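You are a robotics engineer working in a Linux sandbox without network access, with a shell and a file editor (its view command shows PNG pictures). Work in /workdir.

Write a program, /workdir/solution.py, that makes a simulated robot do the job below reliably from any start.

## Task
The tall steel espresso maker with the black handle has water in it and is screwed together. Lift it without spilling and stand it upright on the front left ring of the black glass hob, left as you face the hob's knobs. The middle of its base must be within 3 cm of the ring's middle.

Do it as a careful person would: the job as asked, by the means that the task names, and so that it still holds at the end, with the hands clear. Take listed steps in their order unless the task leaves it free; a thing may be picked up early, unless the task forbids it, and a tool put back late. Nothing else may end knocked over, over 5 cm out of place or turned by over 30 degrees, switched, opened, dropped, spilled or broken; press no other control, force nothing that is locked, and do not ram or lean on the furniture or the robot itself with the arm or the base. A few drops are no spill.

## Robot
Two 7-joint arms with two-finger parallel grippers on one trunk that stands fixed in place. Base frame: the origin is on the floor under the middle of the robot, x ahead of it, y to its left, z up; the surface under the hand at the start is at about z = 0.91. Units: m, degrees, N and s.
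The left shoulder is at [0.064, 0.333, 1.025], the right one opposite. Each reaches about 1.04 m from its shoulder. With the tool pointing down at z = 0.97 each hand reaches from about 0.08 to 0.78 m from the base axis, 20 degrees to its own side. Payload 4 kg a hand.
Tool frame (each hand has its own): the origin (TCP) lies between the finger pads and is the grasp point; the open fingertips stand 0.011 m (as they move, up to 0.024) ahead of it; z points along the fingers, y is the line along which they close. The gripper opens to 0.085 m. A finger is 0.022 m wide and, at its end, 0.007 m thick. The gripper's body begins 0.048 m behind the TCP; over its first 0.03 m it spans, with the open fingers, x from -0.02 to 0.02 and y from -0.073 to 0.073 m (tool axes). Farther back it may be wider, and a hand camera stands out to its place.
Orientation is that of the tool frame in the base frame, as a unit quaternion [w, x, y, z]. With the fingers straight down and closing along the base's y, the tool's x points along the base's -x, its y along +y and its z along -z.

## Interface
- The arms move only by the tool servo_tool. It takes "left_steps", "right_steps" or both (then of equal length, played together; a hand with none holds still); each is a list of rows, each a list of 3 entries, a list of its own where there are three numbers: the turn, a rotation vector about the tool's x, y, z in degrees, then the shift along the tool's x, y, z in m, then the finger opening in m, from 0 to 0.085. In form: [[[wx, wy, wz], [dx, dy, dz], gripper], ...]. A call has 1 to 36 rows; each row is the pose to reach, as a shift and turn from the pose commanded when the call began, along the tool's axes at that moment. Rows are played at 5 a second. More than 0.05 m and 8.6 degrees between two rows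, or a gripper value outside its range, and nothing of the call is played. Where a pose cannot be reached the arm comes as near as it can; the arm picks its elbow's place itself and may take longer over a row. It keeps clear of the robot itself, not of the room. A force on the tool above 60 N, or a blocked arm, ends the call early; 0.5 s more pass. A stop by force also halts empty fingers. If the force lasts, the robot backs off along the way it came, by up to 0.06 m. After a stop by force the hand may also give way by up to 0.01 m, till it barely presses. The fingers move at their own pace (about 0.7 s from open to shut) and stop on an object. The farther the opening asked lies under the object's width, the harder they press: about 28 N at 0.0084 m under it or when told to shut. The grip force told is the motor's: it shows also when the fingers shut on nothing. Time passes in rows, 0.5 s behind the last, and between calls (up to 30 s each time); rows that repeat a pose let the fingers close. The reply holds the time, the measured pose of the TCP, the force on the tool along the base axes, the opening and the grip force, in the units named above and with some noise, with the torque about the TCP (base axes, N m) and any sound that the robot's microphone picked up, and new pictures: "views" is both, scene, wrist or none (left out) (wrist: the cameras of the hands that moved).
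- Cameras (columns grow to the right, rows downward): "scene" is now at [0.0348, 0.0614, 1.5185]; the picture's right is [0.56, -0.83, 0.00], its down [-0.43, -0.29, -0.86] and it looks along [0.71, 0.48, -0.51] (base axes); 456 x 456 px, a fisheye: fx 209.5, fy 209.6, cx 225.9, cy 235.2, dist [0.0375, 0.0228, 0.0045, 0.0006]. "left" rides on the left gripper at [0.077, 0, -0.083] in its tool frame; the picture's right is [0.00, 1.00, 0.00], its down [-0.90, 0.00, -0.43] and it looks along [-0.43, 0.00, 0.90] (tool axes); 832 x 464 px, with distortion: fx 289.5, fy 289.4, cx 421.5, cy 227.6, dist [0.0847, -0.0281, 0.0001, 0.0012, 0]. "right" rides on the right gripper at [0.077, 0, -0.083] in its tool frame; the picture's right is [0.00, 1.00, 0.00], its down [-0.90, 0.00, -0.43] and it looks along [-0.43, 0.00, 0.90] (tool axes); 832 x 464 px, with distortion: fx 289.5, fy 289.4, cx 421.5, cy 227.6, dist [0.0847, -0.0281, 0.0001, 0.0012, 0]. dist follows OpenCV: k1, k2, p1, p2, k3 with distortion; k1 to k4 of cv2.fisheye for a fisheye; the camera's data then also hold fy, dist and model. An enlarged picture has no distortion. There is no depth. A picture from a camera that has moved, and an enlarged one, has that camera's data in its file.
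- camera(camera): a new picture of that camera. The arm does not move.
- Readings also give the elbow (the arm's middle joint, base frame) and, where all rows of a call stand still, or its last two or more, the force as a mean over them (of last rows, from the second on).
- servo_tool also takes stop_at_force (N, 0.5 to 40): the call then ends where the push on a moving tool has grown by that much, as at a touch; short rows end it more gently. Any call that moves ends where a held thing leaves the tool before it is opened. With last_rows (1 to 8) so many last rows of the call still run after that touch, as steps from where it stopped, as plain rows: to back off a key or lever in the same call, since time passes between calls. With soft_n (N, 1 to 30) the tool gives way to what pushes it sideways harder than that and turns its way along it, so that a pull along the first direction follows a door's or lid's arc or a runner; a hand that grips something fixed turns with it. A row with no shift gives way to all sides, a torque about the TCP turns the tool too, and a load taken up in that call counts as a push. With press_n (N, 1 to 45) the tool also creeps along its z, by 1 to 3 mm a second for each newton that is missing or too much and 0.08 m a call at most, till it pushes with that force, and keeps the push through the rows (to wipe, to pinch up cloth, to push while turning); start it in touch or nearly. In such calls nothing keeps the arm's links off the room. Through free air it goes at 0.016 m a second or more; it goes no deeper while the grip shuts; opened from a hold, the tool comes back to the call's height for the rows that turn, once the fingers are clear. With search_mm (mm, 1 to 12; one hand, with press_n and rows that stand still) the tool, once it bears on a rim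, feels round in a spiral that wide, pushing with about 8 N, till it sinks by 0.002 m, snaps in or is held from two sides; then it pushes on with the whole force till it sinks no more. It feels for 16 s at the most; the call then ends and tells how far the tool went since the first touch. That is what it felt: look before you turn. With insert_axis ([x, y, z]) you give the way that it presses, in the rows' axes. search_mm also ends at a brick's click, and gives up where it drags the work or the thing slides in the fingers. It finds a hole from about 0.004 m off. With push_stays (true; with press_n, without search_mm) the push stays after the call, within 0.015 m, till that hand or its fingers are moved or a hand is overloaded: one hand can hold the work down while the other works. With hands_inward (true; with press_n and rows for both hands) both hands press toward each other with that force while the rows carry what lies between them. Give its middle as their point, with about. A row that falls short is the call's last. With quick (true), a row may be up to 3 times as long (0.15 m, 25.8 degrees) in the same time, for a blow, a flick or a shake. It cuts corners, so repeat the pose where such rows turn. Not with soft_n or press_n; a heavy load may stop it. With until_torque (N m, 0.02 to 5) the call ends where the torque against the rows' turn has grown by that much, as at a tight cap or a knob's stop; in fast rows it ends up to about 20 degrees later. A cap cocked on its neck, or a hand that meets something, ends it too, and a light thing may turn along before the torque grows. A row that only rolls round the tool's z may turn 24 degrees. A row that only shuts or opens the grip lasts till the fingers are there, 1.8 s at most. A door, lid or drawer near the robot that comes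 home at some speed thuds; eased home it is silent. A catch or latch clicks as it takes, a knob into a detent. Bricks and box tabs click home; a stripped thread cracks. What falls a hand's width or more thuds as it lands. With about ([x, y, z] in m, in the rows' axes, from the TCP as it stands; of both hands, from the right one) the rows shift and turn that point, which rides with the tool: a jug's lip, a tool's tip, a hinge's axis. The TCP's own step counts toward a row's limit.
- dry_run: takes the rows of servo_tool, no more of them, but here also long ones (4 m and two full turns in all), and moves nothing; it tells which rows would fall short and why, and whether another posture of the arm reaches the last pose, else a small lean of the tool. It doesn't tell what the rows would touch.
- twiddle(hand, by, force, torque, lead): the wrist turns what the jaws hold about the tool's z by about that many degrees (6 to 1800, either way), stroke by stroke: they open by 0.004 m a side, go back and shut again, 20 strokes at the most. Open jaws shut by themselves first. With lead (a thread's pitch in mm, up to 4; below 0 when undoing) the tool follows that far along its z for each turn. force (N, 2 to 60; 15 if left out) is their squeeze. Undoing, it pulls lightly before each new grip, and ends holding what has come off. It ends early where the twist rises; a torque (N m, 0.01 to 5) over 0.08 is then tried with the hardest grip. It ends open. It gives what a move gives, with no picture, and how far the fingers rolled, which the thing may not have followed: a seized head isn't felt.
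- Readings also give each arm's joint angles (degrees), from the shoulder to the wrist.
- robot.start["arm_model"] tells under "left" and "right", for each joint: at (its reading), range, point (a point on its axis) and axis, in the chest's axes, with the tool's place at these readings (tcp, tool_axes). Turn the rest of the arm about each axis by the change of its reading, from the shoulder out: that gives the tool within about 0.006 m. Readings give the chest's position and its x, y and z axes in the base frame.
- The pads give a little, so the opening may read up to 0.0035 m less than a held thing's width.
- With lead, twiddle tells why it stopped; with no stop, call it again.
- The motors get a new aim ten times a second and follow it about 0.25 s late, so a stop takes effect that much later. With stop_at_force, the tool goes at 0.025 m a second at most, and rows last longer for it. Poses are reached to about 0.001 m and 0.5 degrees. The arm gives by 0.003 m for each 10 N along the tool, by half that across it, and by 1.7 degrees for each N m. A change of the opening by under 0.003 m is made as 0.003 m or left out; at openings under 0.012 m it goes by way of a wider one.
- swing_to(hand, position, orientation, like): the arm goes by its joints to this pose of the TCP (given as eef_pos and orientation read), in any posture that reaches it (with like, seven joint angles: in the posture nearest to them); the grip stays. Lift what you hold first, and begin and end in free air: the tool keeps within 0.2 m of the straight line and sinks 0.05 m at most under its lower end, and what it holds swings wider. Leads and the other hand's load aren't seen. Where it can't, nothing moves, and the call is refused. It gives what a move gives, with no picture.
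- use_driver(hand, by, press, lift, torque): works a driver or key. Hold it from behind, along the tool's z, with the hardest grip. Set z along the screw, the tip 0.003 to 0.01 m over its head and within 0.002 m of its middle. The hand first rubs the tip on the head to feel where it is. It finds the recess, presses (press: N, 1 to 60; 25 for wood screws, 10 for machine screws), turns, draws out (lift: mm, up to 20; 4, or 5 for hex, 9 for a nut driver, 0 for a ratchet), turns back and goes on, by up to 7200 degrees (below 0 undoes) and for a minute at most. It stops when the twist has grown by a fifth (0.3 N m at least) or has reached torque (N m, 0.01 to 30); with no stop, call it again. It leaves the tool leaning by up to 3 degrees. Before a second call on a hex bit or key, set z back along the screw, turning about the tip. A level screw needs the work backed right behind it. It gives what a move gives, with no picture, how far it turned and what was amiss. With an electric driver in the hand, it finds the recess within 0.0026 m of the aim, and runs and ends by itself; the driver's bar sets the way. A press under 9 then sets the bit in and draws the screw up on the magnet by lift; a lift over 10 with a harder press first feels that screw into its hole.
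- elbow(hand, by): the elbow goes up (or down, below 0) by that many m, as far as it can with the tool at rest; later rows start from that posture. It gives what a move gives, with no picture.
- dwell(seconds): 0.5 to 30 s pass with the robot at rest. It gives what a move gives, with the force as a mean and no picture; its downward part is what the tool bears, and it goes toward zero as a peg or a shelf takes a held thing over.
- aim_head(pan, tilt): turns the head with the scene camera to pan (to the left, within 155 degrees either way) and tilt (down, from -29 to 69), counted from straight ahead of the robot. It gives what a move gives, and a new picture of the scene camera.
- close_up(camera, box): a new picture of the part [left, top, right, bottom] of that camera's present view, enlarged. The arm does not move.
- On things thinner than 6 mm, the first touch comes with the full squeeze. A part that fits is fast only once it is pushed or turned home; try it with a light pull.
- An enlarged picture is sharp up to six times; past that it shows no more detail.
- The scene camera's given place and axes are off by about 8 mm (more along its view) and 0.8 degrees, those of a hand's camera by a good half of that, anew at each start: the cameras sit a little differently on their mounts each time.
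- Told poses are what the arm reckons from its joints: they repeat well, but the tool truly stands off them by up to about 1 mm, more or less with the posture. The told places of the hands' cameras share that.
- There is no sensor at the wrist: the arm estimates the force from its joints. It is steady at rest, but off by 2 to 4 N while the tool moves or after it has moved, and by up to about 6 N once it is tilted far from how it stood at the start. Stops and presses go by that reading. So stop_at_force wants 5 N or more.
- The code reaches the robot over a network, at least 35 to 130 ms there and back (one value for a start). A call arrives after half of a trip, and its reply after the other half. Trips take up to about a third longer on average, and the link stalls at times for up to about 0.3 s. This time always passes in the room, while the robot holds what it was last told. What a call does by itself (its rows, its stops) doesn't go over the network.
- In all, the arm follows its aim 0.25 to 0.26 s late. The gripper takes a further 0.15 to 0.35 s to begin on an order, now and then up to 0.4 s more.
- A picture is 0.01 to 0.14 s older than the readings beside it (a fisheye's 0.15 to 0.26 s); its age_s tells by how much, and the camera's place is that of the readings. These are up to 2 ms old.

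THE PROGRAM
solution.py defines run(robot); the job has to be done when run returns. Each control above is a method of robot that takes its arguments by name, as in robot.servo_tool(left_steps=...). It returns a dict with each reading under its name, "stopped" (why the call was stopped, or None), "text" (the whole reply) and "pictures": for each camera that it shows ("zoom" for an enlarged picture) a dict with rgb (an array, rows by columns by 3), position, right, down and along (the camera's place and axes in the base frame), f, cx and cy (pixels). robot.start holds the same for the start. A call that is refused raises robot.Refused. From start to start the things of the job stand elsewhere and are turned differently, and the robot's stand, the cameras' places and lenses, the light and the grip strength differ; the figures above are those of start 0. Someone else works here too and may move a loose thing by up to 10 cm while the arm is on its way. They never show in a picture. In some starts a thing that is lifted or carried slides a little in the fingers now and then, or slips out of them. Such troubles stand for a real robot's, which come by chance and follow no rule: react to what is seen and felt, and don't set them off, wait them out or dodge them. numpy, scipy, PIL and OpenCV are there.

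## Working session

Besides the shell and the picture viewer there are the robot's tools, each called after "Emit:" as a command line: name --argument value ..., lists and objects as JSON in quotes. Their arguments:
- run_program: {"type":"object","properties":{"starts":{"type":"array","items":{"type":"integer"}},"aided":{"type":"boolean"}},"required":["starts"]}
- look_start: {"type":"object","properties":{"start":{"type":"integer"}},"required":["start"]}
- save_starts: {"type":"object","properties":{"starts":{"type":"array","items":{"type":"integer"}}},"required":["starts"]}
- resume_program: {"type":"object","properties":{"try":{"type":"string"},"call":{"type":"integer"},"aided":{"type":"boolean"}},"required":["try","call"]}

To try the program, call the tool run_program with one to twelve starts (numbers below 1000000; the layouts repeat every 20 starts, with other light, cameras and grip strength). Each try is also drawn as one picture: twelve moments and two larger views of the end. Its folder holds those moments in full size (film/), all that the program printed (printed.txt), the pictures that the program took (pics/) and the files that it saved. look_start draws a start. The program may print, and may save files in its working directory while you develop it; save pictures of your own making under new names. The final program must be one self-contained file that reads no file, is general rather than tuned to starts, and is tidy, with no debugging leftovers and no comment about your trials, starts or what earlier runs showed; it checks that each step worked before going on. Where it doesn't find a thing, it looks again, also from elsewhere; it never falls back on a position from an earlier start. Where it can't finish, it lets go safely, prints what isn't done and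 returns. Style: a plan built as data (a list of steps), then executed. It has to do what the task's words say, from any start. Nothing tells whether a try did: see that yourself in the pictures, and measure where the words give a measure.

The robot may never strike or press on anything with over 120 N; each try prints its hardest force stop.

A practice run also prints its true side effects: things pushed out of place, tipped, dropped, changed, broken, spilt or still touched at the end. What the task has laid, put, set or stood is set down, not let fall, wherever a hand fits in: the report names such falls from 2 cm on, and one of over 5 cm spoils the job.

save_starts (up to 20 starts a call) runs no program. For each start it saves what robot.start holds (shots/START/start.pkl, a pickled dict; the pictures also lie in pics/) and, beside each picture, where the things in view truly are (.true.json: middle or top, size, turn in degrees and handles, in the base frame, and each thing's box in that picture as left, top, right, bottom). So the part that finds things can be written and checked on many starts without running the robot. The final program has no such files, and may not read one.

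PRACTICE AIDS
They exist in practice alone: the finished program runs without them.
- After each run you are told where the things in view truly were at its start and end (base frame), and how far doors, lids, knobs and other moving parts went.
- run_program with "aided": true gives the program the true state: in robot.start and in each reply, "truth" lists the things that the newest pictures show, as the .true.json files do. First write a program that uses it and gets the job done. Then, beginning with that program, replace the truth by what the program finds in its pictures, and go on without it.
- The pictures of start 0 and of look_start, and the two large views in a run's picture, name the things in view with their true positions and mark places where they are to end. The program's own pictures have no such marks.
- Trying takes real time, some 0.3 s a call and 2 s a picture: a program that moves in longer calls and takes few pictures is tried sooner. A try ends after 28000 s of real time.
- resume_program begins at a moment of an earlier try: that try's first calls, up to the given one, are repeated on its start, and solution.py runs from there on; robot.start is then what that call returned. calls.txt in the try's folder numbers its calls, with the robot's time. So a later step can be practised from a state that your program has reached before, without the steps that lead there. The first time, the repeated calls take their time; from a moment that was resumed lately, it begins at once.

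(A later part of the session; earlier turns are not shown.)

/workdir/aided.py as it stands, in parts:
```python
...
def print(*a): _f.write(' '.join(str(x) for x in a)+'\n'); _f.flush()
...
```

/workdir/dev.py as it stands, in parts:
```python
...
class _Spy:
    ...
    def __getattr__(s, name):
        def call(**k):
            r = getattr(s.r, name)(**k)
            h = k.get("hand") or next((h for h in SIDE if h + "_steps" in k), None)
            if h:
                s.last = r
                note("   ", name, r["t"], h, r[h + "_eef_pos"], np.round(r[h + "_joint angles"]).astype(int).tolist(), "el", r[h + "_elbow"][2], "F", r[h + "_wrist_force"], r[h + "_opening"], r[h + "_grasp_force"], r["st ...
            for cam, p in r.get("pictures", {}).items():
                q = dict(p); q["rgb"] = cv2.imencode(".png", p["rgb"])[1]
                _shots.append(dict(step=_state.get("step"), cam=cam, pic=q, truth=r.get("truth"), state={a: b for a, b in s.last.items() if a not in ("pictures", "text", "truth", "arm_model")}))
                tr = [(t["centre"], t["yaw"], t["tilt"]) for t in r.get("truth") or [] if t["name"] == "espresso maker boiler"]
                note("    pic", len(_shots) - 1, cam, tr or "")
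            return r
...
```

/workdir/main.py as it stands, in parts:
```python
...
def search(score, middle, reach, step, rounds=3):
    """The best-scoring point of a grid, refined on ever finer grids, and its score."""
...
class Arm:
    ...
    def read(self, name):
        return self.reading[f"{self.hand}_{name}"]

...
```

Emit:
run_program --starts '[41,52,63,74]'

```text
start 41: the program ran to its end; ended at 71 s after 38 calls; force stops 0; side effects: none; picture: runs/007_start41/film.png
truly, at the start (base frame, m): espresso maker boiler middle [0.872, -0.171, 0.946], turned -94.0 degrees; front left ring top [0.745, 0.105, 0.912], turned -90.0 degrees; espresso cup middle [0.645, 0.38, 0.938], turned 150.0 degrees; oven mode dial middle [0.325, 0.07, 0.802], turned to 0.0 degrees (shut 0.0, open 270.0); oven temperature dial middle [0.325, -0.27, 0.802], turned to 0.0 degrees (shut 0.0, open 260.0); espresso cup middle [0.75, 0.37, 0.938], turned 110.0 degrees
truly, at the end (base frame, m): espresso maker boiler middle [0.748, 0.109, 0.946], turned -94.0 degrees; front left ring top [0.745, 0.105, 0.912], turned -90.0 degrees; espresso maker lid middle [0.747, 0.101, 1.08], turned to -0.0 degrees (shut 0.0, open 108.0); espresso maker top middle [0.747, 0.1, 1.024], turned -94.0 degrees; espresso cup middle [0.645, 0.38, 0.938], turned 150.0 degrees; espresso cup middle [0.75, 0.37, 0.938], turned 110.0 degrees; saucer middle [0.68, 0.56, 0.918], turned -90.0 degrees; teaspoon middle [0.73, 0.475, 0.917], turned 5.0 degrees; sugar bowl lid middle [0.885, 0.445, 0.986], turned -90.0 degrees; swing-top jar lid middle [0.934, 0.104, 1.019], turned to 192.0 degrees (shut 0.0, open 192.0); sugar bowl middle [0.885, 0.445, 0.942], turned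 -90.0 degrees; saucer middle [0.7, 0.7, 0.918], turned -90.0 degrees; mug middle [0.86, 0.59, 0.957], turned -140.0 degrees; top cutlery unit drawer middle [0.54, 0.502, 0.78], slid to 0.0 (shut 0.0, open 0.475)
truly, parts that move: oven mode dial turns from 0 (shut) to 270 (open) degrees: 0 at the start, 0 to 0 on the way, 0 at the end; oven temperature dial turns from 0 (shut) to 260 (open) degrees: 0 at the start, 0 to 0 on the way, 0 at the end; top cutlery unit drawer slides from 0 (shut) to 475 (open) mm: 0 at the start, 0 to 0 on the way, 0 at the end; espresso maker lid turns from 0 (shut) to 108 (open) degrees: -0 at the start, -0 to -0 on the way, -0 at the end; swing-top jar lid turns from 0 (shut) to 192 (open) degrees: 192 at the start, 192 to 192 on the way, 192 at the end; swing-top jar clasp turns from 0 (shut) to 75 (open) degrees: 33 at the start, 33 to 33 on the way, 33 at the end; timer start key slides from 0 (shut) to 2 (open) mm: -0 at the start, -0 to -0 on the way, -0 at the end; timer dial turns from 0 (shut) to 300 (open) degrees: 0 at the start, 0 to 0 on the way, 0 at the end
The espresso maker stands on the front left ring, 4 mm off its middle.

start 52: the program ran to its end; ended at 74 s after 36 calls; force stops 0; side effects: none; picture: runs/007_start52/film.png
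truly, at the start (base frame, m): espresso maker boiler middle [0.911, -0.07, 0.946], turned -94.0 degrees; front left ring top [0.745, 0.105, 0.912], turned -90.0 degrees; oven temperature dial middle [0.325, -0.27, 0.802], turned to 0.0 degrees (shut 0.0, open 260.0); espresso cup middle [0.645, 0.38, 0.938], turned 150.0 degrees; oven mode dial middle [0.325, 0.07, 0.802], turned to 0.0 degrees (shut 0.0, open 270.0); espresso cup middle [0.75, 0.37, 0.938], turned 110.0 degrees
truly, at the end (base frame, m): espresso maker boiler middle [0.747, 0.104, 0.946], turned -94.0 degrees; front left ring top [0.745, 0.105, 0.912], turned -90.0 degrees; espresso maker lid middle [0.747, 0.096, 1.08], turned to -0.0 degrees (shut 0.0, open 108.0); espresso maker top middle [0.747, 0.095, 1.024], turned -94.0 degrees; espresso cup middle [0.645, 0.38, 0.938], turned 150.0 degrees; espresso cup middle [0.75, 0.37, 0.938], turned 110.0 degrees; saucer middle [0.68, 0.56, 0.918], turned -90.0 degrees; teaspoon middle [0.73, 0.475, 0.917], turned 5.0 degrees; sugar bowl lid middle [0.885, 0.445, 0.986], turned -90.0 degrees; sugar bowl middle [0.885, 0.445, 0.942], turned -90.0 degrees; saucer middle [0.7, 0.7, 0.918], turned -90.0 degrees; mug middle [0.86, 0.59, 0.957], turned -140.0 degrees; swing-top jar lid middle [0.973, 0.205, 1.019], turned to 192.0 degrees (shut 0.0, open 192.0); top cutlery unit drawer middle [0.54, 0.502, 0.78], slid to 0.0 (shut 0.0, open 0.475)
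truly, parts that move: oven temperature dial turns from 0 (shut) to 260 (open) degrees: 0 at the start, 0 to 0 on the way, 0 at the end; oven mode dial turns from 0 (shut) to 270 (open) degrees: 0 at the start, 0 to 0 on the way, 0 at the end; top cutlery unit drawer slides from 0 (shut) to 475 (open) mm: 0 at the start, 0 to 0 on the way, 0 at the end; espresso maker lid turns from 0 (shut) to 108 (open) degrees: -0 at the start, -0 to -0 on the way, -0 at the end; swing-top jar lid turns from 0 (shut) to 192 (open) degrees: 192 at the start, 192 to 192 on the way, 192 at the end; swing-top jar clasp turns from 0 (shut) to 75 (open) degrees: 33 at the start, 33 to 33 on the way, 33 at the end; timer dial turns from 0 (shut) to 300 (open) degrees: 0 at the start, 0 to 0 on the way, 0 at the end; timer start key slides from 0 (shut) to 2 (open) mm: -0 at the start, -0 to -0 on the way, -0 at the end
The espresso maker stands on the front left ring, 2 mm off its middle.

start 63: the program ran to its end; ended at 74 s after 38 calls; force stops 0; side effects: none; picture: runs/007_start63/film.png
truly, at the start (base frame, m): espresso maker boiler middle [0.911, -0.207, 0.946], turned -94.0 degrees; front left ring top [0.745, 0.155, 0.912], turned -90.0 degrees; oven temperature dial middle [0.325, -0.22, 0.802], turned to 0.0 degrees (shut 0.0, open 260.0); oven mode dial middle [0.325, 0.12, 0.802], turned to 0.0 degrees (shut 0.0, open 270.0)
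truly, at the end (base frame, m): espresso maker boiler middle [0.748, 0.157, 0.946], turned -93.0 degrees; front left ring top [0.745, 0.155, 0.912], turned -90.0 degrees; espresso maker lid middle [0.747, 0.149, 1.08], turned to -0.0 degrees (shut 0.0, open 108.0); espresso maker top middle [0.747, 0.148, 1.024], turned -93.0 degrees; espresso cup middle [0.645, 0.43, 0.938], turned 150.0 degrees; espresso cup middle [0.75, 0.42, 0.938], turned 110.0 degrees; teaspoon middle [0.73, 0.525, 0.917], turned 5.0 degrees; saucer middle [0.68, 0.61, 0.918], turned -90.0 degrees; sugar bowl lid middle [0.885, 0.495, 0.986], turned -90.0 degrees; sugar bowl middle [0.885, 0.495, 0.942], turned -90.0 degrees; swing-top jar lid middle [0.973, 0.068, 1.019], turned to 192.0 degrees (shut 0.0, open 192.0); mug middle [0.86, 0.64, 0.957], turned -140.0 degrees; top cutlery unit drawer middle [0.54, 0.552, 0.78], slid to 0.0 (shut 0.0, open 0.475); saucer middle [0.7, 0.75, 0.918], turned -90.0 degrees
truly, parts that move: oven temperature dial turns from 0 (shut) to 260 (open) degrees: 0 at the start, 0 to 0 on the way, 0 at the end; oven mode dial turns from 0 (shut) to 270 (open) degrees: 0 at the start, 0 to 0 on the way, 0 at the end; top cutlery unit drawer slides from 0 (shut) to 475 (open) mm: 0 at the start, 0 to 0 on the way, 0 at the end; espresso maker lid turns from 0 (shut) to 108 (open) degrees: -0 at the start, -0 to -0 on the way, -0 at the end; swing-top jar lid turns from 0 (shut) to 192 (open) degrees: 192 at the start, 192 to 192 on the way, 192 at the end; swing-top jar clasp turns from 0 (shut) to 75 (open) degrees: 33 at the start, 33 to 33 on the way, 33 at the end; rear right ring knob turns from 0 (shut) to 285 (open) degrees: 0 at the start, 0 to 0 on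 the way, 0 at the end; timer start key slides from 0 (shut) to 2 (open) mm: -0 at the start, -0 to -0 on the way, -0 at the end
The espresso maker stands on the front left ring, 3 mm off its middle.

start 74: the program ran to its end; ended at 80 s after 40 calls; force stops 0; side effects: none; picture: runs/007_start74/film.png
truly, at the start (base frame, m): espresso maker boiler middle [0.861, -0.265, 0.946], turned -94.0 degrees; front left ring top [0.695, 0.155, 0.912], turned -90.0 degrees; oven mode dial middle [0.275, 0.12, 0.802], turned to 0.0 degrees (shut 0.0, open 270.0); espresso cup middle [0.595, 0.43, 0.938], turned 150.0 degrees; oven temperature dial middle [0.275, -0.22, 0.802], turned to 0.0 degrees (shut 0.0, open 260.0); espresso cup middle [0.7, 0.42, 0.938], turned 110.0 degrees
truly, at the end (base frame, m): espresso maker boiler middle [0.696, 0.158, 0.946], turned -74.0 degrees; front left ring top [0.695, 0.155, 0.912], turned -90.0 degrees; espresso maker lid middle [0.698, 0.15, 1.08], turned to -0.0 degrees (shut 0.0, open 108.0); espresso maker top middle [0.698, 0.149, 1.024], turned -74.0 degrees; espresso cup middle [0.595, 0.43, 0.938], turned 150.0 degrees; espresso cup middle [0.7, 0.42, 0.938], turned 110.0 degrees; teaspoon middle [0.68, 0.525, 0.917], turned 5.0 degrees; saucer middle [0.63, 0.61, 0.918], turned -90.0 degrees; sugar bowl lid middle [0.835, 0.495, 0.986], turned -90.0 degrees; sugar bowl middle [0.835, 0.495, 0.942], turned -90.0 degrees; mug middle [0.81, 0.64, 0.957], turned -140.0 degrees; saucer middle [0.65, 0.75, 0.918], turned -90.0 degrees; top cutlery unit drawer middle [0.49, 0.552, 0.78], slid to 0.0 (shut 0.0, open 0.475)
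truly, parts that move: oven mode dial turns from 0 (shut) to 270 (open) degrees: 0 at the start, 0 to 0 on the way, 0 at the end; oven temperature dial turns from 0 (shut) to 260 (open) degrees: 0 at the start, 0 to 0 on the way, 0 at the end; top cutlery unit drawer slides from 0 (shut) to 475 (open) mm: 0 at the start, 0 to 0 on the way, 0 at the end; espresso maker lid turns from 0 (shut) to 108 (open) degrees: -0 at the start, -0 to -0 on the way, -0 at the end; swing-top jar lid turns from 0 (shut) to 192 (open) degrees: 192 at the start, 192 to 192 on the way, 192 at the end; swing-top jar clasp turns from 0 (shut) to 75 (open) degrees: 33 at the start, 33 to 33 on the way, 33 at the end; timer start key slides from 0 (shut) to 2 (open) mm: -0 at the start, -0 to -0 on the way, -0 at the end; rear right ring knob turns from 0 (shut) to 285 (open) degrees: 0 at the start, 0 to 0 on the way, 0 at the end
The espresso maker stands on the front left ring, 3 mm off its middle.
```

```bash
cd /workdir; cat > sumlog.py <<'E'
import sys,re,glob
for d in sorted(sum([glob.glob('runs/'+a) for a in sys.argv[1:]],[])):
    L=open(d+'/log.txt').read().split('\n'); o=[]
    pots=[l.split()[-1] for l in L if l.startswith('pot')]; rings=[l.split()[-1] for l in L if l.startswith('ring')]
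    g=[re.sub(r"Grasp\(hand='(.)\w+', azimuth=(-?\d+), swivel=(-?\d+)\)",r'\1\2/\3',l[5:]) for l in L if l.startswith('cost')]
    op=sorted(set(re.findall(r'\] (0\.0[0-7]\d?) ',' '.join(L))))
    st=[l.split('] ')[-1][:110] for l in L if re.search(r'stopped|blocked|left the|sound|heard',l) and 'changed by' not in l]
    print(d[5:],'pot',' '.join(pots),'| ring',' '.join(rings),'|',g,st)
E
python3 sumlog.py '007*'; cut -c1-200 runs/007_start52/log.txt | tail -n 42
```

```text
007_start41 pot 0.89 0.87 0.91 0.90 0.90 0.79 0.28 0.85 | ring 0.89 0.88 0.76 0.52 | ['r-15/0 4.60 r-20/0 3.85'] []
007_start52 pot 0.87 0.91 0.92 0.88 0.85 0.83 0.16 0.86 | ring 0.93 0.84 0.71 0.52 | ['r-10/30 15.50 r-10/30 15.50'] []
007_start63 pot 0.86 0.90 0.90 0.86 0.86 0.81 0.21 0.89 | ring 0.89 0.89 0.68 0.41 | ['r-10/0 9.51 r-20/20 5.55'] []
007_start74 pot 0.83 0.81 0.75 0.76 0.75 0.77 0.33 0.87 | ring 0.90 0.90 0.86 0.61 | ['r-35/0 1.50 r-35/0 1.50'] []
    servo_tool 43.70 right [0.7825, -0.0484, 1.0159] [62, 57, 43, 88, -74, -32, 23] el 1.25 F [0.9, 0.3, -0.2] 0.09 0.10  
    pic 5 right 
pot [0.9106, -0.07] 0.88
STEP come closer
    servo_tool 45.10 right [0.8213, -0.0544, 1.0165] [58, 60, 44, 82, -75, -28, 26] el 1.23 F [-0.2, -0.6, -0.3] 0.09 0.10  
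    pic 6 right 
offset [-0.0052, 0.0016, 0.004] 0.61
pot [0.9106, -0.0705] 0.85
STEP come closer
    servo_tool 46.70 right [0.8618, -0.0615, 1.016] [53, 62, 43, 74, -79, -25, 31] el 1.22 F [0.7, 0.2, -0.5] 0.09 0.10  
    pic 7 right 
offset [-0.0052, 0.0014, 0.0046] 0.61
pot [0.9115, -0.0705] 0.83
STEP reach round the body
    servo_tool 48.70 right [0.9072, -0.07, 1.0156] [47, 65, 42, 64, -85, -24, 39] el 1.20 F [1.1, -0.1, -0.7] 0.09 0.00  
    pic 8 right 
pot [0.9043, -0.0503] 0.16
STEP grip
    servo_tool 50.90 right [0.9077, -0.0696, 1.0159] [47, 65, 41, 64, -85, -23, 39] el 1.20 F [-1.0, -0.4, -0.6] 0.08 32.40  
    pic 9 right 
STEP lift
    servo_tool 54.00 right [0.9077, -0.0702, 1.0557] [46, 61, 39, 63, -90, -23, 48] el 1.22 F [0.8, 0.0, -9.5] 0.08 32.70  
    pic 10 right 
STEP carry to the ring
    servo_tool 56.10 right [0.8293, -0.0519, 1.0567] [57, 56, 43, 78, -82, -27, 36] el 1.26 F [1.4, 0.3, -9.1] 0.08 32.40  
    pic 11 right 
    servo_tool 58.10 right [0.7877, 0.0265, 1.0552] [62, 57, 38, 74, -96, -35, 50] el 1.25 F [1.3, 0.2, -8.3] 0.08 32.30  
    pic 12 right 
    servo_tool 60.40 right [0.7437, 0.1044, 1.057] [66, 58, 32, 66, -104, -45, 59] el 1.24 F [1.3, -0.7, -9.4] 0.08 33.20  
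    pic 13 right 
STEP set down
    servo_tool 66.10 right [0.7433, 0.1043, 1.0159] [67, 62, 34, 67, -103, -44, 54] el 1.22 F [-0.1, -0.2, -2.9] 0.08 32.80 stopped in row 25 (right hand): the force on the tool changed by as much as 
    pic 14 right 
STEP let go
    servo_tool 68.60 right [0.7433, 0.1043, 1.0158] [67, 62, 34, 67, -103, -44, 54] el 1.22 F [0.8, -1.1, -0.8] 0.09 0.00  
STEP withdraw
    servo_tool 71.30 right [0.6555, 0.1189, 1.0149] [77, 58, 34, 78, -102, -49, 49] el 1.24 F [1.3, 0.3, -1.0] 0.09 0.10  
    servo_tool 73.50 right [0.5871, 0.13, 1.1831] [83, 42, 31, 74, -109, -59, 71] el 1.34 F [0.1, -0.3, -1.8] 0.09 0.10  
STEP check the result
    pic 15 right 
pot [0.7485, 0.1017] 0.86
ring [0.7467, 0.1025] 0.52
```

```bash
cd /workdir; sed -i 's/r\[h + "_opening"\], r\[h + "_grasp_force"\]/"op=%.4f" % r[h + "_opening"], r[h + "_grasp_force"]/' dev.py; cat main.py dev.py > solution.py
python3 - <<'E'
s=open('/workdir/sumlog.py').read()
s=s.replace("""op=sorted(set(re.findall(r'\\] (0\\.0[0-7]\\d?) ',' '.join(L))))""","""op=[int(float(x)*1e4) for x in re.findall(r'op=(0\\.0[0-7]\\d+) ',' '.join(L))]""").replace("g,st)","g,'op',op and (min(op),max(op)),st)")
open('/workdir/sumlog.py','w').write(s)
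E
```

```text
(no output)
```

Emit:
run_program --starts '[100,104,105,106,107,108,110,111,113,115,116,117]'

```text
start 100: the program ran to its end; ended at 73 s after 37 calls; force stops 0; side effects: none; picture: runs/008_start100/film.png
truly, at the start (base frame, m): espresso maker boiler middle [0.911, 0.026, 0.946], turned -94.0 degrees; front left ring top [0.745, 0.155, 0.912], turned -90.0 degrees; oven temperature dial middle [0.325, -0.22, 0.802], turned to 0.0 degrees (shut 0.0, open 260.0); oven mode dial middle [0.325, 0.12, 0.802], turned to 0.0 degrees (shut 0.0, open 270.0); espresso cup middle [0.645, 0.43, 0.938], turned 150.0 degrees
truly, at the end (base frame, m): espresso maker boiler middle [0.748, 0.154, 0.946], turned -94.0 degrees; front left ring top [0.745, 0.155, 0.912], turned -90.0 degrees; espresso maker lid middle [0.748, 0.147, 1.08], turned to -0.0 degrees (shut 0.0, open 108.0); espresso maker top middle [0.747, 0.146, 1.024], turned -94.0 degrees; trivet middle [0.7, -0.54, 0.919], turned -90.0 degrees; espresso cup middle [0.645, 0.43, 0.938], turned 150.0 degrees; espresso cup middle [0.75, 0.42, 0.938], turned 110.0 degrees; spoon middle [0.71, -0.68, 0.919], turned -5.0 degrees; swing-top jar lid middle [0.973, 0.3, 1.019], turned to 192.0 degrees (shut 0.0, open 192.0); teaspoon middle [0.73, 0.525, 0.917], turned 5.0 degrees; sugar bowl lid middle [0.885, 0.495, 0.986], turned -90.0 degrees; sponge middle [0.66, -0.78, 0.926]
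truly, parts that move: oven temperature dial turns from 0 (shut) to 260 (open) degrees: 0 at the start, 0 to 0 on the way, 0 at the end; oven mode dial turns from 0 (shut) to 270 (open) degrees: 0 at the start, 0 to 0 on the way, 0 at the end; top cutlery unit drawer slides from 0 (shut) to 475 (open) mm: 0 at the start, 0 to 0 on the way, 0 at the end; espresso maker lid turns from 0 (shut) to 108 (open) degrees: -0 at the start, -0 to -0 on the way, -0 at the end; swing-top jar lid turns from 0 (shut) to 192 (open) degrees: 192 at the start, 192 to 192 on the way, 192 at the end; swing-top jar clasp turns from 0 (shut) to 75 (open) degrees: 33 at the start, 33 to 33 on the way, 33 at the end; rear left ring knob turns from 0 (shut) to 285 (open) degrees: 0 at the start, 0 to 0 on the way, 0 at the end; timer dial turns from 0 (shut) to 300 (open) degrees: 0 at the start, 0 to 0 on the way, 0 at the end
The espresso maker stands on the front left ring, 2 mm off its middle.

start 104: the program ran to its end; ended at 81 s after 40 calls; force stops 0; side effects: none; picture: runs/008_start104/film.png
truly, at the start (base frame, m): espresso maker boiler middle [0.861, -0.23, 0.946], turned -94.0 degrees; front left ring top [0.695, 0.155, 0.912], turned -90.0 degrees; oven temperature dial middle [0.275, -0.22, 0.802], turned to 0.0 degrees (shut 0.0, open 260.0); oven mode dial middle [0.275, 0.12, 0.802], turned to 0.0 degrees (shut 0.0, open 270.0); espresso maker lid middle [0.86, -0.238, 1.08], turned to -0.0 degrees (shut 0.0, open 108.0)
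truly, at the end (base frame, m): espresso maker boiler middle [0.699, 0.16, 0.946], turned -79.0 degrees; front left ring top [0.695, 0.155, 0.912], turned -90.0 degrees; espresso maker lid middle [0.7, 0.153, 1.08], turned to -0.0 degrees (shut 0.0, open 108.0); espresso maker top middle [0.7, 0.152, 1.024], turned -79.0 degrees; espresso cup middle [0.595, 0.43, 0.938], turned 150.0 degrees; espresso cup middle [0.7, 0.42, 0.938], turned 110.0 degrees; teaspoon middle [0.68, 0.525, 0.917], turned 5.0 degrees; saucer middle [0.63, 0.61, 0.918], turned -90.0 degrees; sugar bowl lid middle [0.835, 0.495, 0.986], turned -90.0 degrees; sugar bowl middle [0.835, 0.495, 0.942], turned -90.0 degrees; mug middle [0.81, 0.64, 0.957], turned -140.0 degrees; saucer middle [0.65, 0.75, 0.918], turned -90.0 degrees; swing-top jar lid middle [0.923, 0.045, 1.019], turned to 192.0 degrees (shut 0.0, open 192.0); top cutlery unit drawer middle [0.49, 0.552, 0.78], slid to 0.0 (shut 0.0, open 0.475)
truly, parts that move: oven temperature dial turns from 0 (shut) to 260 (open) degrees: 0 at the start, 0 to 0 on the way, 0 at the end; oven mode dial turns from 0 (shut) to 270 (open) degrees: 0 at the start, 0 to 0 on the way, 0 at the end; espresso maker lid turns from 0 (shut) to 108 (open) degrees: -0 at the start, -0 to -0 on the way, -0 at the end; top cutlery unit drawer slides from 0 (shut) to 475 (open) mm: 0 at the start, 0 to 0 on the way, 0 at the end; swing-top jar lid turns from 0 (shut) to 192 (open) degrees: 192 at the start, 192 to 192 on the way, 192 at the end; swing-top jar clasp turns from 0 (shut) to 75 (open) degrees: 33 at the start, 33 to 33 on the way, 33 at the end; timer start key slides from 0 (shut) to 2 (open) mm: -0 at the start, -0 to -0 on the way, -0 at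 the end; rear right ring knob turns from 0 (shut) to 285 (open) degrees: 0 at the start, 0 to 0 on the way, 0 at the end
The espresso maker stands on the front left ring, 6 mm off its middle.

start 105: the program ran to its end; ended at 75 s after 40 calls; force stops 0; side effects: none; picture: runs/008_start105/film.png
truly, at the start (base frame, m): espresso maker boiler middle [0.911, -0.221, 0.946], turned -94.0 degrees; front left ring top [0.745, 0.155, 0.912], turned -90.0 degrees; oven mode dial middle [0.325, 0.12, 0.802], turned to 0.0 degrees (shut 0.0, open 270.0); oven temperature dial middle [0.325, -0.22, 0.802], turned to 0.0 degrees (shut 0.0, open 260.0)
truly, at the end (base frame, m): espresso maker boiler middle [0.747, 0.159, 0.946], turned -89.0 degrees; front left ring top [0.745, 0.155, 0.912], turned -90.0 degrees; espresso maker lid middle [0.748, 0.151, 1.08], turned to -0.0 degrees (shut 0.0, open 108.0); espresso maker top middle [0.748, 0.15, 1.024], turned -89.0 degrees; espresso cup middle [0.645, 0.43, 0.938], turned 150.0 degrees; espresso cup middle [0.75, 0.42, 0.938], turned 110.0 degrees; teaspoon middle [0.73, 0.525, 0.917], turned 5.0 degrees; saucer middle [0.68, 0.61, 0.918], turned -90.0 degrees; sugar bowl lid middle [0.885, 0.495, 0.986], turned -90.0 degrees; sugar bowl middle [0.885, 0.495, 0.942], turned -90.0 degrees; mug middle [0.86, 0.64, 0.957], turned -140.0 degrees; top cutlery unit drawer middle [0.54, 0.552, 0.78], slid to 0.0 (shut 0.0, open 0.475); saucer middle [0.7, 0.75, 0.918], turned -90.0 degrees; swing-top jar lid middle [0.973, 0.053, 1.019], turned to 192.0 degrees (shut 0.0, open 192.0)
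truly, parts that move: oven mode dial turns from 0 (shut) to 270 (open) degrees: 0 at the start, 0 to 0 on the way, 0 at the end; oven temperature dial turns from 0 (shut) to 260 (open) degrees: 0 at the start, 0 to 0 on the way, 0 at the end; top cutlery unit drawer slides from 0 (shut) to 475 (open) mm: 0 at the start, 0 to 0 on the way, 0 at the end; espresso maker lid turns from 0 (shut) to 108 (open) degrees: -0 at the start, -0 to -0 on the way, -0 at the end; swing-top jar lid turns from 0 (shut) to 192 (open) degrees: 192 at the start, 192 to 192 on the way, 192 at the end; swing-top jar clasp turns from 0 (shut) to 75 (open) degrees: 33 at the start, 33 to 33 on the way, 33 at the end; timer start key slides from 0 (shut) to 2 (open) mm: -0 at the start, -0 to -0 on the way, -0 at the end; rear right ring knob turns from 0 (shut) to 285 (open) degrees: 0 at the start, 0 to 0 on the way, 0 at the end
The espresso maker stands on the front left ring, 4 mm off its middle.

start 106: the program ran to its end; ended at 70 s after 34 calls; force stops 0; side effects: none; picture: runs/008_start106/film.png
truly, at the start (base frame, m): espresso maker boiler middle [0.861, 0.022, 0.946], turned -94.0 degrees; front left ring top [0.695, 0.105, 0.912], turned -90.0 degrees; espresso cup middle [0.595, 0.38, 0.938], turned 150.0 degrees; oven temperature dial middle [0.275, -0.27, 0.802], turned to 0.0 degrees (shut 0.0, open 260.0); espresso cup middle [0.7, 0.37, 0.938], turned 110.0 degrees; oven mode dial middle [0.275, 0.07, 0.802], turned to 0.0 degrees (shut 0.0, open 270.0)
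truly, at the end (base frame, m): espresso maker boiler middle [0.698, 0.105, 0.946], turned -94.0 degrees; front left ring top [0.695, 0.105, 0.912], turned -90.0 degrees; espresso maker lid middle [0.698, 0.098, 1.08], turned to -0.0 degrees (shut 0.0, open 108.0); espresso maker top middle [0.698, 0.097, 1.024], turned -94.0 degrees; espresso cup middle [0.595, 0.38, 0.938], turned 150.0 degrees; trivet middle [0.65, -0.59, 0.919], turned -90.0 degrees; espresso cup middle [0.7, 0.37, 0.938], turned 110.0 degrees; swing-top jar lid middle [0.923, 0.297, 1.019], turned to 192.0 degrees (shut 0.0, open 192.0); sugar bowl lid middle [0.835, 0.445, 0.986], turned -90.0 degrees; spoon middle [0.66, -0.73, 0.919], turned -5.0 degrees; sugar bowl middle [0.835, 0.445, 0.942], turned -90.0 degrees
truly, parts that move: oven temperature dial turns from 0 (shut) to 260 (open) degrees: 0 at the start, 0 to 0 on the way, 0 at the end; oven mode dial turns from 0 (shut) to 270 (open) degrees: 0 at the start, 0 to 0 on the way, 0 at the end; swing-top jar lid turns from 0 (shut) to 192 (open) degrees: 192 at the start, 192 to 192 on the way, 192 at the end; top cutlery unit drawer slides from 0 (shut) to 475 (open) mm: 0 at the start, 0 to 0 on the way, 0 at the end; espresso maker lid turns from 0 (shut) to 108 (open) degrees: -0 at the start, -0 to -0 on the way, -0 at the end; swing-top jar clasp turns from 0 (shut) to 75 (open) degrees: 33 at the start, 33 to 33 on the way, 33 at the end; rear left ring knob turns from 0 (shut) to 285 (open) degrees: 0 at the start, 0 to 0 on the way, 0 at the end; front left ring knob turns from 0 (shut) to 285 (open) degrees: 0 at the start, 0 to 0 on the way, 0 at the end
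The espresso maker stands on the front left ring, 3 mm off its middle.

start 107: the program ran to its end; ended at 62 s after 34 calls; force stops 0; side effects: none; picture: runs/008_start107/film.png
truly, at the start (base frame, m): espresso maker boiler middle [0.778, -0.171, 0.946], turned -94.0 degrees; front left ring top [0.695, 0.105, 0.912], turned -90.0 degrees; espresso cup middle [0.595, 0.38, 0.938], turned 150.0 degrees; oven mode dial middle [0.275, 0.07, 0.802], turned to 0.0 degrees (shut 0.0, open 270.0); espresso cup middle [0.7, 0.37, 0.938], turned 110.0 degrees; trivet middle [0.65, -0.59, 0.919], turned -90.0 degrees; swing-top jar lid middle [0.841, 0.104, 1.019], turned to 192.0 degrees (shut 0.0, open 192.0); sponge middle [0.61, -0.83, 0.926]
truly, at the end (base frame, m): espresso maker boiler middle [0.692, 0.108, 0.946], turned -92.0 degrees; front left ring top [0.695, 0.105, 0.912], turned -90.0 degrees; espresso maker lid middle [0.692, 0.101, 1.08], turned to -0.0 degrees (shut 0.0, open 108.0); espresso maker top middle [0.692, 0.1, 1.024], turned -92.0 degrees; espresso cup middle [0.595, 0.38, 0.938], turned 150.0 degrees; trivet middle [0.65, -0.59, 0.919], turned -90.0 degrees; espresso cup middle [0.7, 0.37, 0.938], turned 110.0 degrees; swing-top jar lid middle [0.841, 0.104, 1.019], turned to 192.0 degrees (shut 0.0, open 192.0); sugar bowl lid middle [0.835, 0.445, 0.986], turned -90.0 degrees; spoon middle [0.66, -0.73, 0.919], turned -5.0 degrees; swing-top coffee jar middle [0.877, -0.003, 0.977], turned -71.0 degrees; sugar bowl middle [0.835, 0.445, 0.942], turned -90.0 degrees
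truly, parts that move: oven mode dial turns from 0 (shut) to 270 (open) degrees: 0 at the start, 0 to 0 on the way, 0 at the end; swing-top jar lid turns from 0 (shut) to 192 (open) degrees: 192 at the start, 192 to 192 on the way, 192 at the end; top cutlery unit drawer slides from 0 (shut) to 475 (open) mm: 0 at the start, 0 to 0 on the way, 0 at the end; espresso maker lid turns from 0 (shut) to 108 (open) degrees: -0 at the start, -0 to -0 on the way, -0 at the end; swing-top jar clasp turns from 0 (shut) to 75 (open) degrees: 33 at the start, 33 to 33 on the way, 33 at the end; timer dial turns from 0 (shut) to 300 (open) degrees: 0 at the start, 0 to 0 on the way, 0 at the end; timer start key slides from 0 (shut) to 2 (open) mm: -0 at the start, -0 to -0 on the way, -0 at the end; rear right ring knob turns from 0 (shut) to 285 (open) degrees: 0 at the start, 0 to 0 on the way, 0 at the end
The espresso maker stands on the front left ring, 5 mm off its middle.

start 108: the program ran to its end; ended at 82 s after 39 calls; force stops 0; side effects: none; picture: runs/008_start108/film.png
truly, at the start (base frame, m): espresso maker boiler middle [0.911, -0.113, 0.946], turned -94.0 degrees; front left ring top [0.745, 0.205, 0.912], turned -90.0 degrees; oven mode dial middle [0.325, 0.17, 0.802], turned to 0.0 degrees (shut 0.0, open 270.0); oven temperature dial middle [0.325, -0.17, 0.802], turned to 0.0 degrees (shut 0.0, open 260.0); espresso cup middle [0.645, 0.48, 0.938], turned 150.0 degrees
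truly, at the end (base frame, m): espresso maker boiler middle [0.749, 0.205, 0.946], turned -89.0 degrees; front left ring top [0.745, 0.205, 0.912], turned -90.0 degrees; espresso maker lid middle [0.749, 0.198, 1.08], turned to -0.0 degrees (shut 0.0, open 108.0); espresso maker top middle [0.749, 0.197, 1.024], turned -89.0 degrees; espresso cup middle [0.645, 0.48, 0.938], turned 150.0 degrees; espresso cup middle [0.75, 0.47, 0.938], turned 110.0 degrees; teaspoon middle [0.73, 0.575, 0.917], turned 5.0 degrees; saucer middle [0.68, 0.66, 0.918], turned -90.0 degrees; sugar bowl lid middle [0.885, 0.545, 0.986], turned -90.0 degrees; sugar bowl middle [0.885, 0.545, 0.942], turned -90.0 degrees; swing-top jar lid middle [0.973, 0.161, 1.019], turned to 192.0 degrees (shut 0.0, open 192.0)
truly, parts that move: oven mode dial turns from 0 (shut) to 270 (open) degrees: 0 at the start, 0 to 0 on the way, 0 at the end; oven temperature dial turns from 0 (shut) to 260 (open) degrees: 0 at the start, 0 to 0 on the way, 0 at the end; swing-top jar lid turns from 0 (shut) to 192 (open) degrees: 192 at the start, 192 to 192 on the way, 192 at the end; espresso maker lid turns from 0 (shut) to 108 (open) degrees: -0 at the start, -0 to -0 on the way, -0 at the end; swing-top jar clasp turns from 0 (shut) to 75 (open) degrees: 33 at the start, 33 to 33 on the way, 33 at the end; timer start key slides from 0 (shut) to 2 (open) mm: -0 at the start, -0 to -0 on the way, -0 at the end; timer dial turns from 0 (shut) to 300 (open) degrees: 0 at the start, 0 to 0 on the way, 0 at the end; rear right ring knob turns from 0 (shut) to 285 (open) degrees: 0 at the start, 0 to 0 on the way, 0 at the end
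The espresso maker stands on the front left ring, 4 mm off its middle.

start 110: the program ran to its end; ended at 76 s after 38 calls; force stops 0; side effects: none; picture: runs/008_start110/film.png
truly, at the start (base frame, m): espresso maker boiler middle [0.861, -0.216, 0.946], turned -94.0 degrees; front left ring top [0.695, 0.155, 0.912], turned -90.0 degrees; oven mode dial middle [0.275, 0.12, 0.802], turned to 0.0 degrees (shut 0.0, open 270.0); oven temperature dial middle [0.275, -0.22, 0.802], turned to 0.0 degrees (shut 0.0, open 260.0); espresso cup middle [0.595, 0.43, 0.938], turned 150.0 degrees
truly, at the end (base frame, m): espresso maker boiler middle [0.695, 0.155, 0.946], turned -79.0 degrees; front left ring top [0.695, 0.155, 0.912], turned -90.0 degrees; espresso maker lid middle [0.697, 0.147, 1.08], turned to -0.0 degrees (shut 0.0, open 108.0); espresso maker top middle [0.697, 0.146, 1.024], turned -79.0 degrees; espresso cup middle [0.595, 0.43, 0.938], turned 150.0 degrees; espresso cup middle [0.7, 0.42, 0.938], turned 110.0 degrees; teaspoon middle [0.68, 0.525, 0.917], turned 5.0 degrees; saucer middle [0.63, 0.61, 0.918], turned -90.0 degrees; sugar bowl lid middle [0.835, 0.495, 0.986], turned -90.0 degrees; sugar bowl middle [0.835, 0.495, 0.942], turned -90.0 degrees; mug middle [0.81, 0.64, 0.957], turned -140.0 degrees; saucer middle [0.65, 0.75, 0.918], turned -90.0 degrees; swing-top jar lid middle [0.923, 0.058, 1.019], turned to 192.0 degrees (shut 0.0, open 192.0); top cutlery unit drawer middle [0.49, 0.552, 0.78], slid to 0.0 (shut 0.0, open 0.475)
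truly, parts that move: oven mode dial turns from 0 (shut) to 270 (open) degrees: 0 at the start, 0 to 0 on the way, 0 at the end; oven temperature dial turns from 0 (shut) to 260 (open) degrees: 0 at the start, 0 to 0 on the way, 0 at the end; top cutlery unit drawer slides from 0 (shut) to 475 (open) mm: 0 at the start, 0 to 0 on the way, 0 at the end; espresso maker lid turns from 0 (shut) to 108 (open) degrees: -0 at the start, -0 to -0 on the way, -0 at the end; swing-top jar lid turns from 0 (shut) to 192 (open) degrees: 192 at the start, 192 to 192 on the way, 192 at the end; swing-top jar clasp turns from 0 (shut) to 75 (open) degrees: 33 at the start, 33 to 33 on the way, 33 at the end; timer start key slides from 0 (shut) to 2 (open) mm: -0 at the start, -0 to -0 on the way, -0 at the end; timer dial turns from 0 (shut) to 300 (open) degrees: 0 at the start, 0 to 0 on the way, 0 at the end
The espresso maker stands on the front left ring, 1 mm off its middle.

start 111: the program ran to its end; ended at 75 s after 38 calls; force stops 0; side effects: none; picture: runs/008_start111/film.png
truly, at the start (base frame, m): espresso maker boiler middle [0.849, -0.121, 0.946], turned -94.0 degrees; front left ring top [0.745, 0.155, 0.912], turned -90.0 degrees; oven mode dial middle [0.325, 0.12, 0.802], turned to 0.0 degrees (shut 0.0, open 270.0); espresso cup middle [0.645, 0.43, 0.938], turned 150.0 degrees; oven temperature dial middle [0.325, -0.22, 0.802], turned to 0.0 degrees (shut 0.0, open 260.0); espresso cup middle [0.75, 0.42, 0.938], turned 110.0 degrees
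truly, at the end (base frame, m): espresso maker boiler middle [0.747, 0.158, 0.946], turned -85.0 degrees; front left ring top [0.745, 0.155, 0.912], turned -90.0 degrees; espresso maker lid middle [0.748, 0.151, 1.08], turned to -0.0 degrees (shut 0.0, open 108.0); espresso maker top middle [0.748, 0.15, 1.024], turned -85.0 degrees; espresso cup middle [0.645, 0.43, 0.938], turned 150.0 degrees; espresso cup middle [0.75, 0.42, 0.938], turned 110.0 degrees; teaspoon middle [0.73, 0.525, 0.917], turned 5.0 degrees; saucer middle [0.68, 0.61, 0.918], turned -90.0 degrees; swing-top jar lid middle [0.911, 0.154, 1.019], turned to 192.0 degrees (shut 0.0, open 192.0); sugar bowl lid middle [0.885, 0.495, 0.986], turned -90.0 degrees; sugar bowl middle [0.885, 0.495, 0.942], turned -90.0 degrees; mug middle [0.86, 0.64, 0.957], turned -140.0 degrees; top cutlery unit drawer middle [0.54, 0.552, 0.78], slid to 0.0 (shut 0.0, open 0.475); saucer middle [0.7, 0.75, 0.918], turned -90.0 degrees; swing-top coffee jar middle [0.947, 0.047, 0.977], turned -71.0 degrees
truly, parts that move: oven mode dial turns from 0 (shut) to 270 (open) degrees: 0 at the start, 0 to 0 on the way, 0 at the end; oven temperature dial turns from 0 (shut) to 260 (open) degrees: 0 at the start, 0 to 0 on the way, 0 at the end; top cutlery unit drawer slides from 0 (shut) to 475 (open) mm: 0 at the start, 0 to 0 on the way, 0 at the end; espresso maker lid turns from 0 (shut) to 108 (open) degrees: -0 at the start, -0 to -0 on the way, -0 at the end; swing-top jar lid turns from 0 (shut) to 192 (open) degrees: 192 at the start, 192 to 192 on the way, 192 at the end; swing-top jar clasp turns from 0 (shut) to 75 (open) degrees: 33 at the start, 33 to 33 on the way, 33 at the end; timer start key slides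 from 0 (shut) to 2 (open) mm: -0 at the start, -0 to -0 on the way, -0 at the end; timer dial turns from 0 (shut) to 300 (open) degrees: 0 at the start, 0 to 0 on the way, 0 at the end
The espresso maker stands on the front left ring, 2 mm off its middle.

start 113: the program ran to its end; ended at 81 s after 40 calls; force stops 0; side effects: none; picture: runs/008_start113/film.png
truly, at the start (base frame, m): espresso maker boiler middle [0.861, -0.209, 0.946], turned -94.0 degrees; front left ring top [0.695, 0.205, 0.912], turned -90.0 degrees; oven temperature dial middle [0.275, -0.17, 0.802], turned to 0.0 degrees (shut 0.0, open 260.0); oven mode dial middle [0.275, 0.17, 0.802], turned to 0.0 degrees (shut 0.0, open 270.0); espresso cup middle [0.595, 0.48, 0.938], turned 150.0 degrees; trivet middle [0.65, -0.49, 0.919], turned -90.0 degrees; espresso maker lid middle [0.86, -0.217, 1.08], turned to -0.0 degrees (shut 0.0, open 108.0); espresso maker top middle [0.86, -0.218, 1.024], turned -94.0 degrees; espresso cup middle [0.7, 0.47, 0.938], turned 110.0 degrees
truly, at the end (base frame, m): espresso maker boiler middle [0.703, 0.209, 0.946], turned -74.0 degrees; front left ring top [0.695, 0.205, 0.912], turned -90.0 degrees; espresso maker lid middle [0.706, 0.202, 1.08], turned to -0.0 degrees (shut 0.0, open 108.0); espresso maker top middle [0.706, 0.201, 1.024], turned -74.0 degrees; espresso cup middle [0.595, 0.48, 0.938], turned 150.0 degrees; espresso cup middle [0.7, 0.47, 0.938], turned 110.0 degrees; teaspoon middle [0.68, 0.575, 0.917], turned 5.0 degrees; sugar bowl lid middle [0.835, 0.545, 0.986], turned -90.0 degrees; saucer middle [0.63, 0.66, 0.918], turned -90.0 degrees; sugar bowl middle [0.835, 0.545, 0.942],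 turned -90.0 degrees; mug middle [0.81, 0.69, 0.957], turned -140.0 degrees; swing-top jar lid middle [0.923, 0.065, 1.019], turned to 192.0 degrees (shut 0.0, open 192.0)
truly, parts that move: oven temperature dial turns from 0 (shut) to 260 (open) degrees: 0 at the start, 0 to 0 on the way, 0 at the end; oven mode dial turns from 0 (shut) to 270 (open) degrees: 0 at the start, 0 to 0 on the way, 0 at the end; espresso maker lid turns from 0 (shut) to 108 (open) degrees: -0 at the start, -0 to -0 on the way, -0 at the end; swing-top jar lid turns from 0 (shut) to 192 (open) degrees: 192 at the start, 192 to 192 on the way, 192 at the end; swing-top jar clasp turns from 0 (shut) to 75 (open) degrees: 33 at the start, 33 to 33 on the way, 33 at the end; timer start key slides from 0 (shut) to 2 (open) mm: -0 at the start, -0 to -0 on the way, -0 at the end; rear right ring knob turns from 0 (shut) to 285 (open) degrees: 0 at the start, 0 to 0 on the way, 0 at the end; timer dial turns from 0 (shut) to 300 (open) degrees: 0 at the start, 0 to 0 on the way, 0 at the end
The espresso maker stands on the front left ring, 8 mm off its middle.

start 115: the program ran to its end; ended at 71 s after 35 calls; force stops 0; side effects: none; picture: runs/008_start115/film.png
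truly, at the start (base frame, m): espresso maker boiler middle [0.861, 0.005, 0.946], turned -94.0 degrees; front left ring top [0.695, 0.105, 0.912], turned -90.0 degrees; espresso cup middle [0.595, 0.38, 0.938], turned 150.0 degrees; oven temperature dial middle [0.275, -0.27, 0.802], turned to 0.0 degrees (shut 0.0, open 260.0); espresso cup middle [0.7, 0.37, 0.938], turned 110.0 degrees; oven mode dial middle [0.275, 0.07, 0.802], turned to 0.0 degrees (shut 0.0, open 270.0)
truly, at the end (base frame, m): espresso maker boiler middle [0.697, 0.104, 0.946], turned -94.0 degrees; front left ring top [0.695, 0.105, 0.912], turned -90.0 degrees; espresso maker lid middle [0.697, 0.096, 1.08], turned to -0.0 degrees (shut 0.0, open 108.0); espresso maker top middle [0.696, 0.095, 1.024], turned -94.0 degrees; espresso cup middle [0.595, 0.38, 0.938], turned 150.0 degrees; trivet middle [0.65, -0.59, 0.919], turned -90.0 degrees; espresso cup middle [0.7, 0.37, 0.938], turned 110.0 degrees; swing-top jar lid middle [0.923, 0.279, 1.019], turned to 192.0 degrees (shut 0.0, open 192.0); spoon middle [0.66, -0.73, 0.919], turned -5.0 degrees; teaspoon middle [0.68, 0.475, 0.917], turned 5.0 degrees; sugar bowl lid middle [0.835, 0.445, 0.986], turned -90.0 degrees
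truly, parts that move: oven temperature dial turns from 0 (shut) to 260 (open) degrees: 0 at the start, 0 to 0 on the way, 0 at the end; oven mode dial turns from 0 (shut) to 270 (open) degrees: 0 at the start, 0 to 0 on the way, 0 at the end; swing-top jar lid turns from 0 (shut) to 192 (open) degrees: 192 at the start, 192 to 192 on the way, 192 at the end; top cutlery unit drawer slides from 0 (shut) to 475 (open) mm: 0 at the start, 0 to 0 on the way, 0 at the end; espresso maker lid turns from 0 (shut) to 108 (open) degrees: -0 at the start, -0 to -0 on the way, -0 at the end; swing-top jar clasp turns from 0 (shut) to 75 (open) degrees: 33 at the start, 33 to 33 on the way, 33 at the end; rear left ring knob turns from 0 (shut) to 285 (open) degrees: 0 at the start, 0 to 0 on the way, 0 at the end; timer dial turns from 0 (shut) to 300 (open) degrees: 0 at the start, 0 to 0 on the way, 0 at the end
The espresso maker stands on the front left ring, 1 mm off its middle.

start 116: the program ran to its end; ended at 76 s after 40 calls; force stops 0; side effects: none; picture: runs/008_start116/film.png
truly, at the start (base frame, m): espresso maker boiler middle [0.861, -0.273, 0.946], turned -94.0 degrees; front left ring top [0.695, 0.155, 0.912], turned -90.0 degrees; oven temperature dial middle [0.275, -0.22, 0.802], turned to 0.0 degrees (shut 0.0, open 260.0); oven mode dial middle [0.275, 0.12, 0.802], turned to 0.0 degrees (shut 0.0, open 270.0); espresso cup middle [0.595, 0.43, 0.938], turned 150.0 degrees; espresso cup middle [0.7, 0.42, 0.938], turned 110.0 degrees; trivet middle [0.65, -0.54, 0.919], turned -90.0 degrees
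truly, at the end (base frame, m): espresso maker boiler middle [0.697, 0.158, 0.946], turned -74.0 degrees; front left ring top [0.695, 0.155, 0.912], turned -90.0 degrees; espresso maker lid middle [0.699, 0.151, 1.08], turned to -0.0 degrees (shut 0.0, open 108.0); espresso maker top middle [0.7, 0.15, 1.024], turned -74.0 degrees; espresso cup middle [0.595, 0.43, 0.938], turned 150.0 degrees; espresso cup middle [0.7, 0.42, 0.938], turned 110.0 degrees; teaspoon middle [0.68, 0.525, 0.917], turned 5.0 degrees; saucer middle [0.63, 0.61, 0.918], turned -90.0 degrees; sugar bowl lid middle [0.835, 0.495, 0.986], turned -90.0 degrees; sugar bowl middle [0.835, 0.495, 0.942], turned -90.0 degrees; mug middle [0.81, 0.64, 0.957], turned -140.0 degrees; saucer middle [0.65, 0.75, 0.918], turned -90.0 degrees; top cutlery unit drawer middle [0.49, 0.552, 0.78], slid to 0.0 (shut 0.0, open 0.475)
truly, parts that move: oven temperature dial turns from 0 (shut) to 260 (open) degrees: 0 at the start, 0 to 0 on the way, 0 at the end; oven mode dial turns from 0 (shut) to 270 (open) degrees: 0 at the start, 0 to 0 on the way, 0 at the end; top cutlery unit drawer slides from 0 (shut) to 475 (open) mm: 0 at the start, 0 to 0 on the way, 0 at the end; espresso maker lid turns from 0 (shut) to 108 (open) degrees: -0 at the start, -0 to -0 on the way, -0 at the end; swing-top jar lid turns from 0 (shut) to 192 (open) degrees: 192 at the start, 192 to 192 on the way, 192 at the end; swing-top jar clasp turns from 0 (shut) to 75 (open) degrees: 33 at the start, 33 to 33 on the way, 33 at the end; timer start key slides from 0 (shut) to 2 (open) mm: -0 at the start, -0 to -0 on the way, -0 at the end; rear right ring knob turns from 0 (shut) to 285 (open) degrees: 0 at the start, 0 to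 0 on the way, 0 at the end
The espresso maker stands on the front left ring, 4 mm off its middle.

start 117: the program ran to its end; ended at 63 s after 20 calls; force stops 0; side effects: none; picture: runs/008_start117/film.png
truly, at the start (base frame, m): espresso maker boiler middle [0.748, -0.121, 0.946], turned -94.0 degrees; front left ring top [0.695, 0.155, 0.912], turned -90.0 degrees; oven temperature dial middle [0.275, -0.22, 0.802], turned to 0.0 degrees (shut 0.0, open 260.0); oven mode dial middle [0.275, 0.12, 0.802], turned to 0.0 degrees (shut 0.0, open 270.0); espresso maker lid middle [0.747, -0.129, 1.08], turned to -0.0 degrees (shut 0.0, open 108.0); espresso maker top middle [0.747, -0.13, 1.024], turned -94.0 degrees
truly, at the end (base frame, m): espresso maker boiler middle [0.748, -0.121, 0.946], turned -94.0 degrees; front left ring top [0.695, 0.155, 0.912], turned -90.0 degrees; espresso cup middle [0.595, 0.43, 0.938], turned 150.0 degrees; espresso cup middle [0.7, 0.42, 0.938], turned 110.0 degrees; trivet middle [0.65, -0.54, 0.919], turned -90.0 degrees; teaspoon middle [0.68, 0.525, 0.917], turned 5.0 degrees; saucer middle [0.63, 0.61, 0.918], turned -90.0 degrees; sugar bowl lid middle [0.835, 0.495, 0.986], turned -90.0 degrees; sugar bowl middle [0.835, 0.495, 0.942], turned -90.0 degrees; espresso maker lid middle [0.747, -0.129, 1.08], turned to -0.0 degrees (shut 0.0, open 108.0); spoon middle [0.66, -0.68, 0.919], turned -5.0 degrees; espresso maker top middle [0.747, -0.13, 1.024], turned -94.0 degrees; mug middle [0.81, 0.64, 0.957], turned -140.0 degrees; swing-top jar lid middle [0.81, 0.154, 1.019], turned to 192.0 degrees (shut 0.0, open 192.0); saucer middle [0.65, 0.75, 0.918], turned -90.0 degrees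; sponge middle [0.61, -0.78, 0.926]
truly, parts that move: oven temperature dial turns from 0 (shut) to 260 (open) degrees: 0 at the start, 0 to 0 on the way, 0 at the end; oven mode dial turns from 0 (shut) to 270 (open) degrees: 0 at the start, 0 to 0 on the way, 0 at the end; espresso maker lid turns from 0 (shut) to 108 (open) degrees: -0 at the start, -0 to -0 on the way, -0 at the end; swing-top jar lid turns from 0 (shut) to 192 (open) degrees: 192 at the start, 192 to 192 on the way, 192 at the end; top cutlery unit drawer slides from 0 (shut) to 475 (open) mm: 0 at the start, 0 to 0 on the way, 0 at the end
Step 'measure the ring' failed: the place is out of reach
Step 'measure the ring' failed: the place is out of reach
Step 'measure the ring' failed: the place is out of reach
Step 'measure the ring' failed: the place is out of reach
Step 'measure the ring' failed: the place is out of reach
Step 'measure the ring' failed: the place is out of reach
Step 'measure the ring' failed: the place is out of reach
Step 'measure the ring' failed: the place is out of reach
Not done: the espresso maker does not stand on the front left ring.
```

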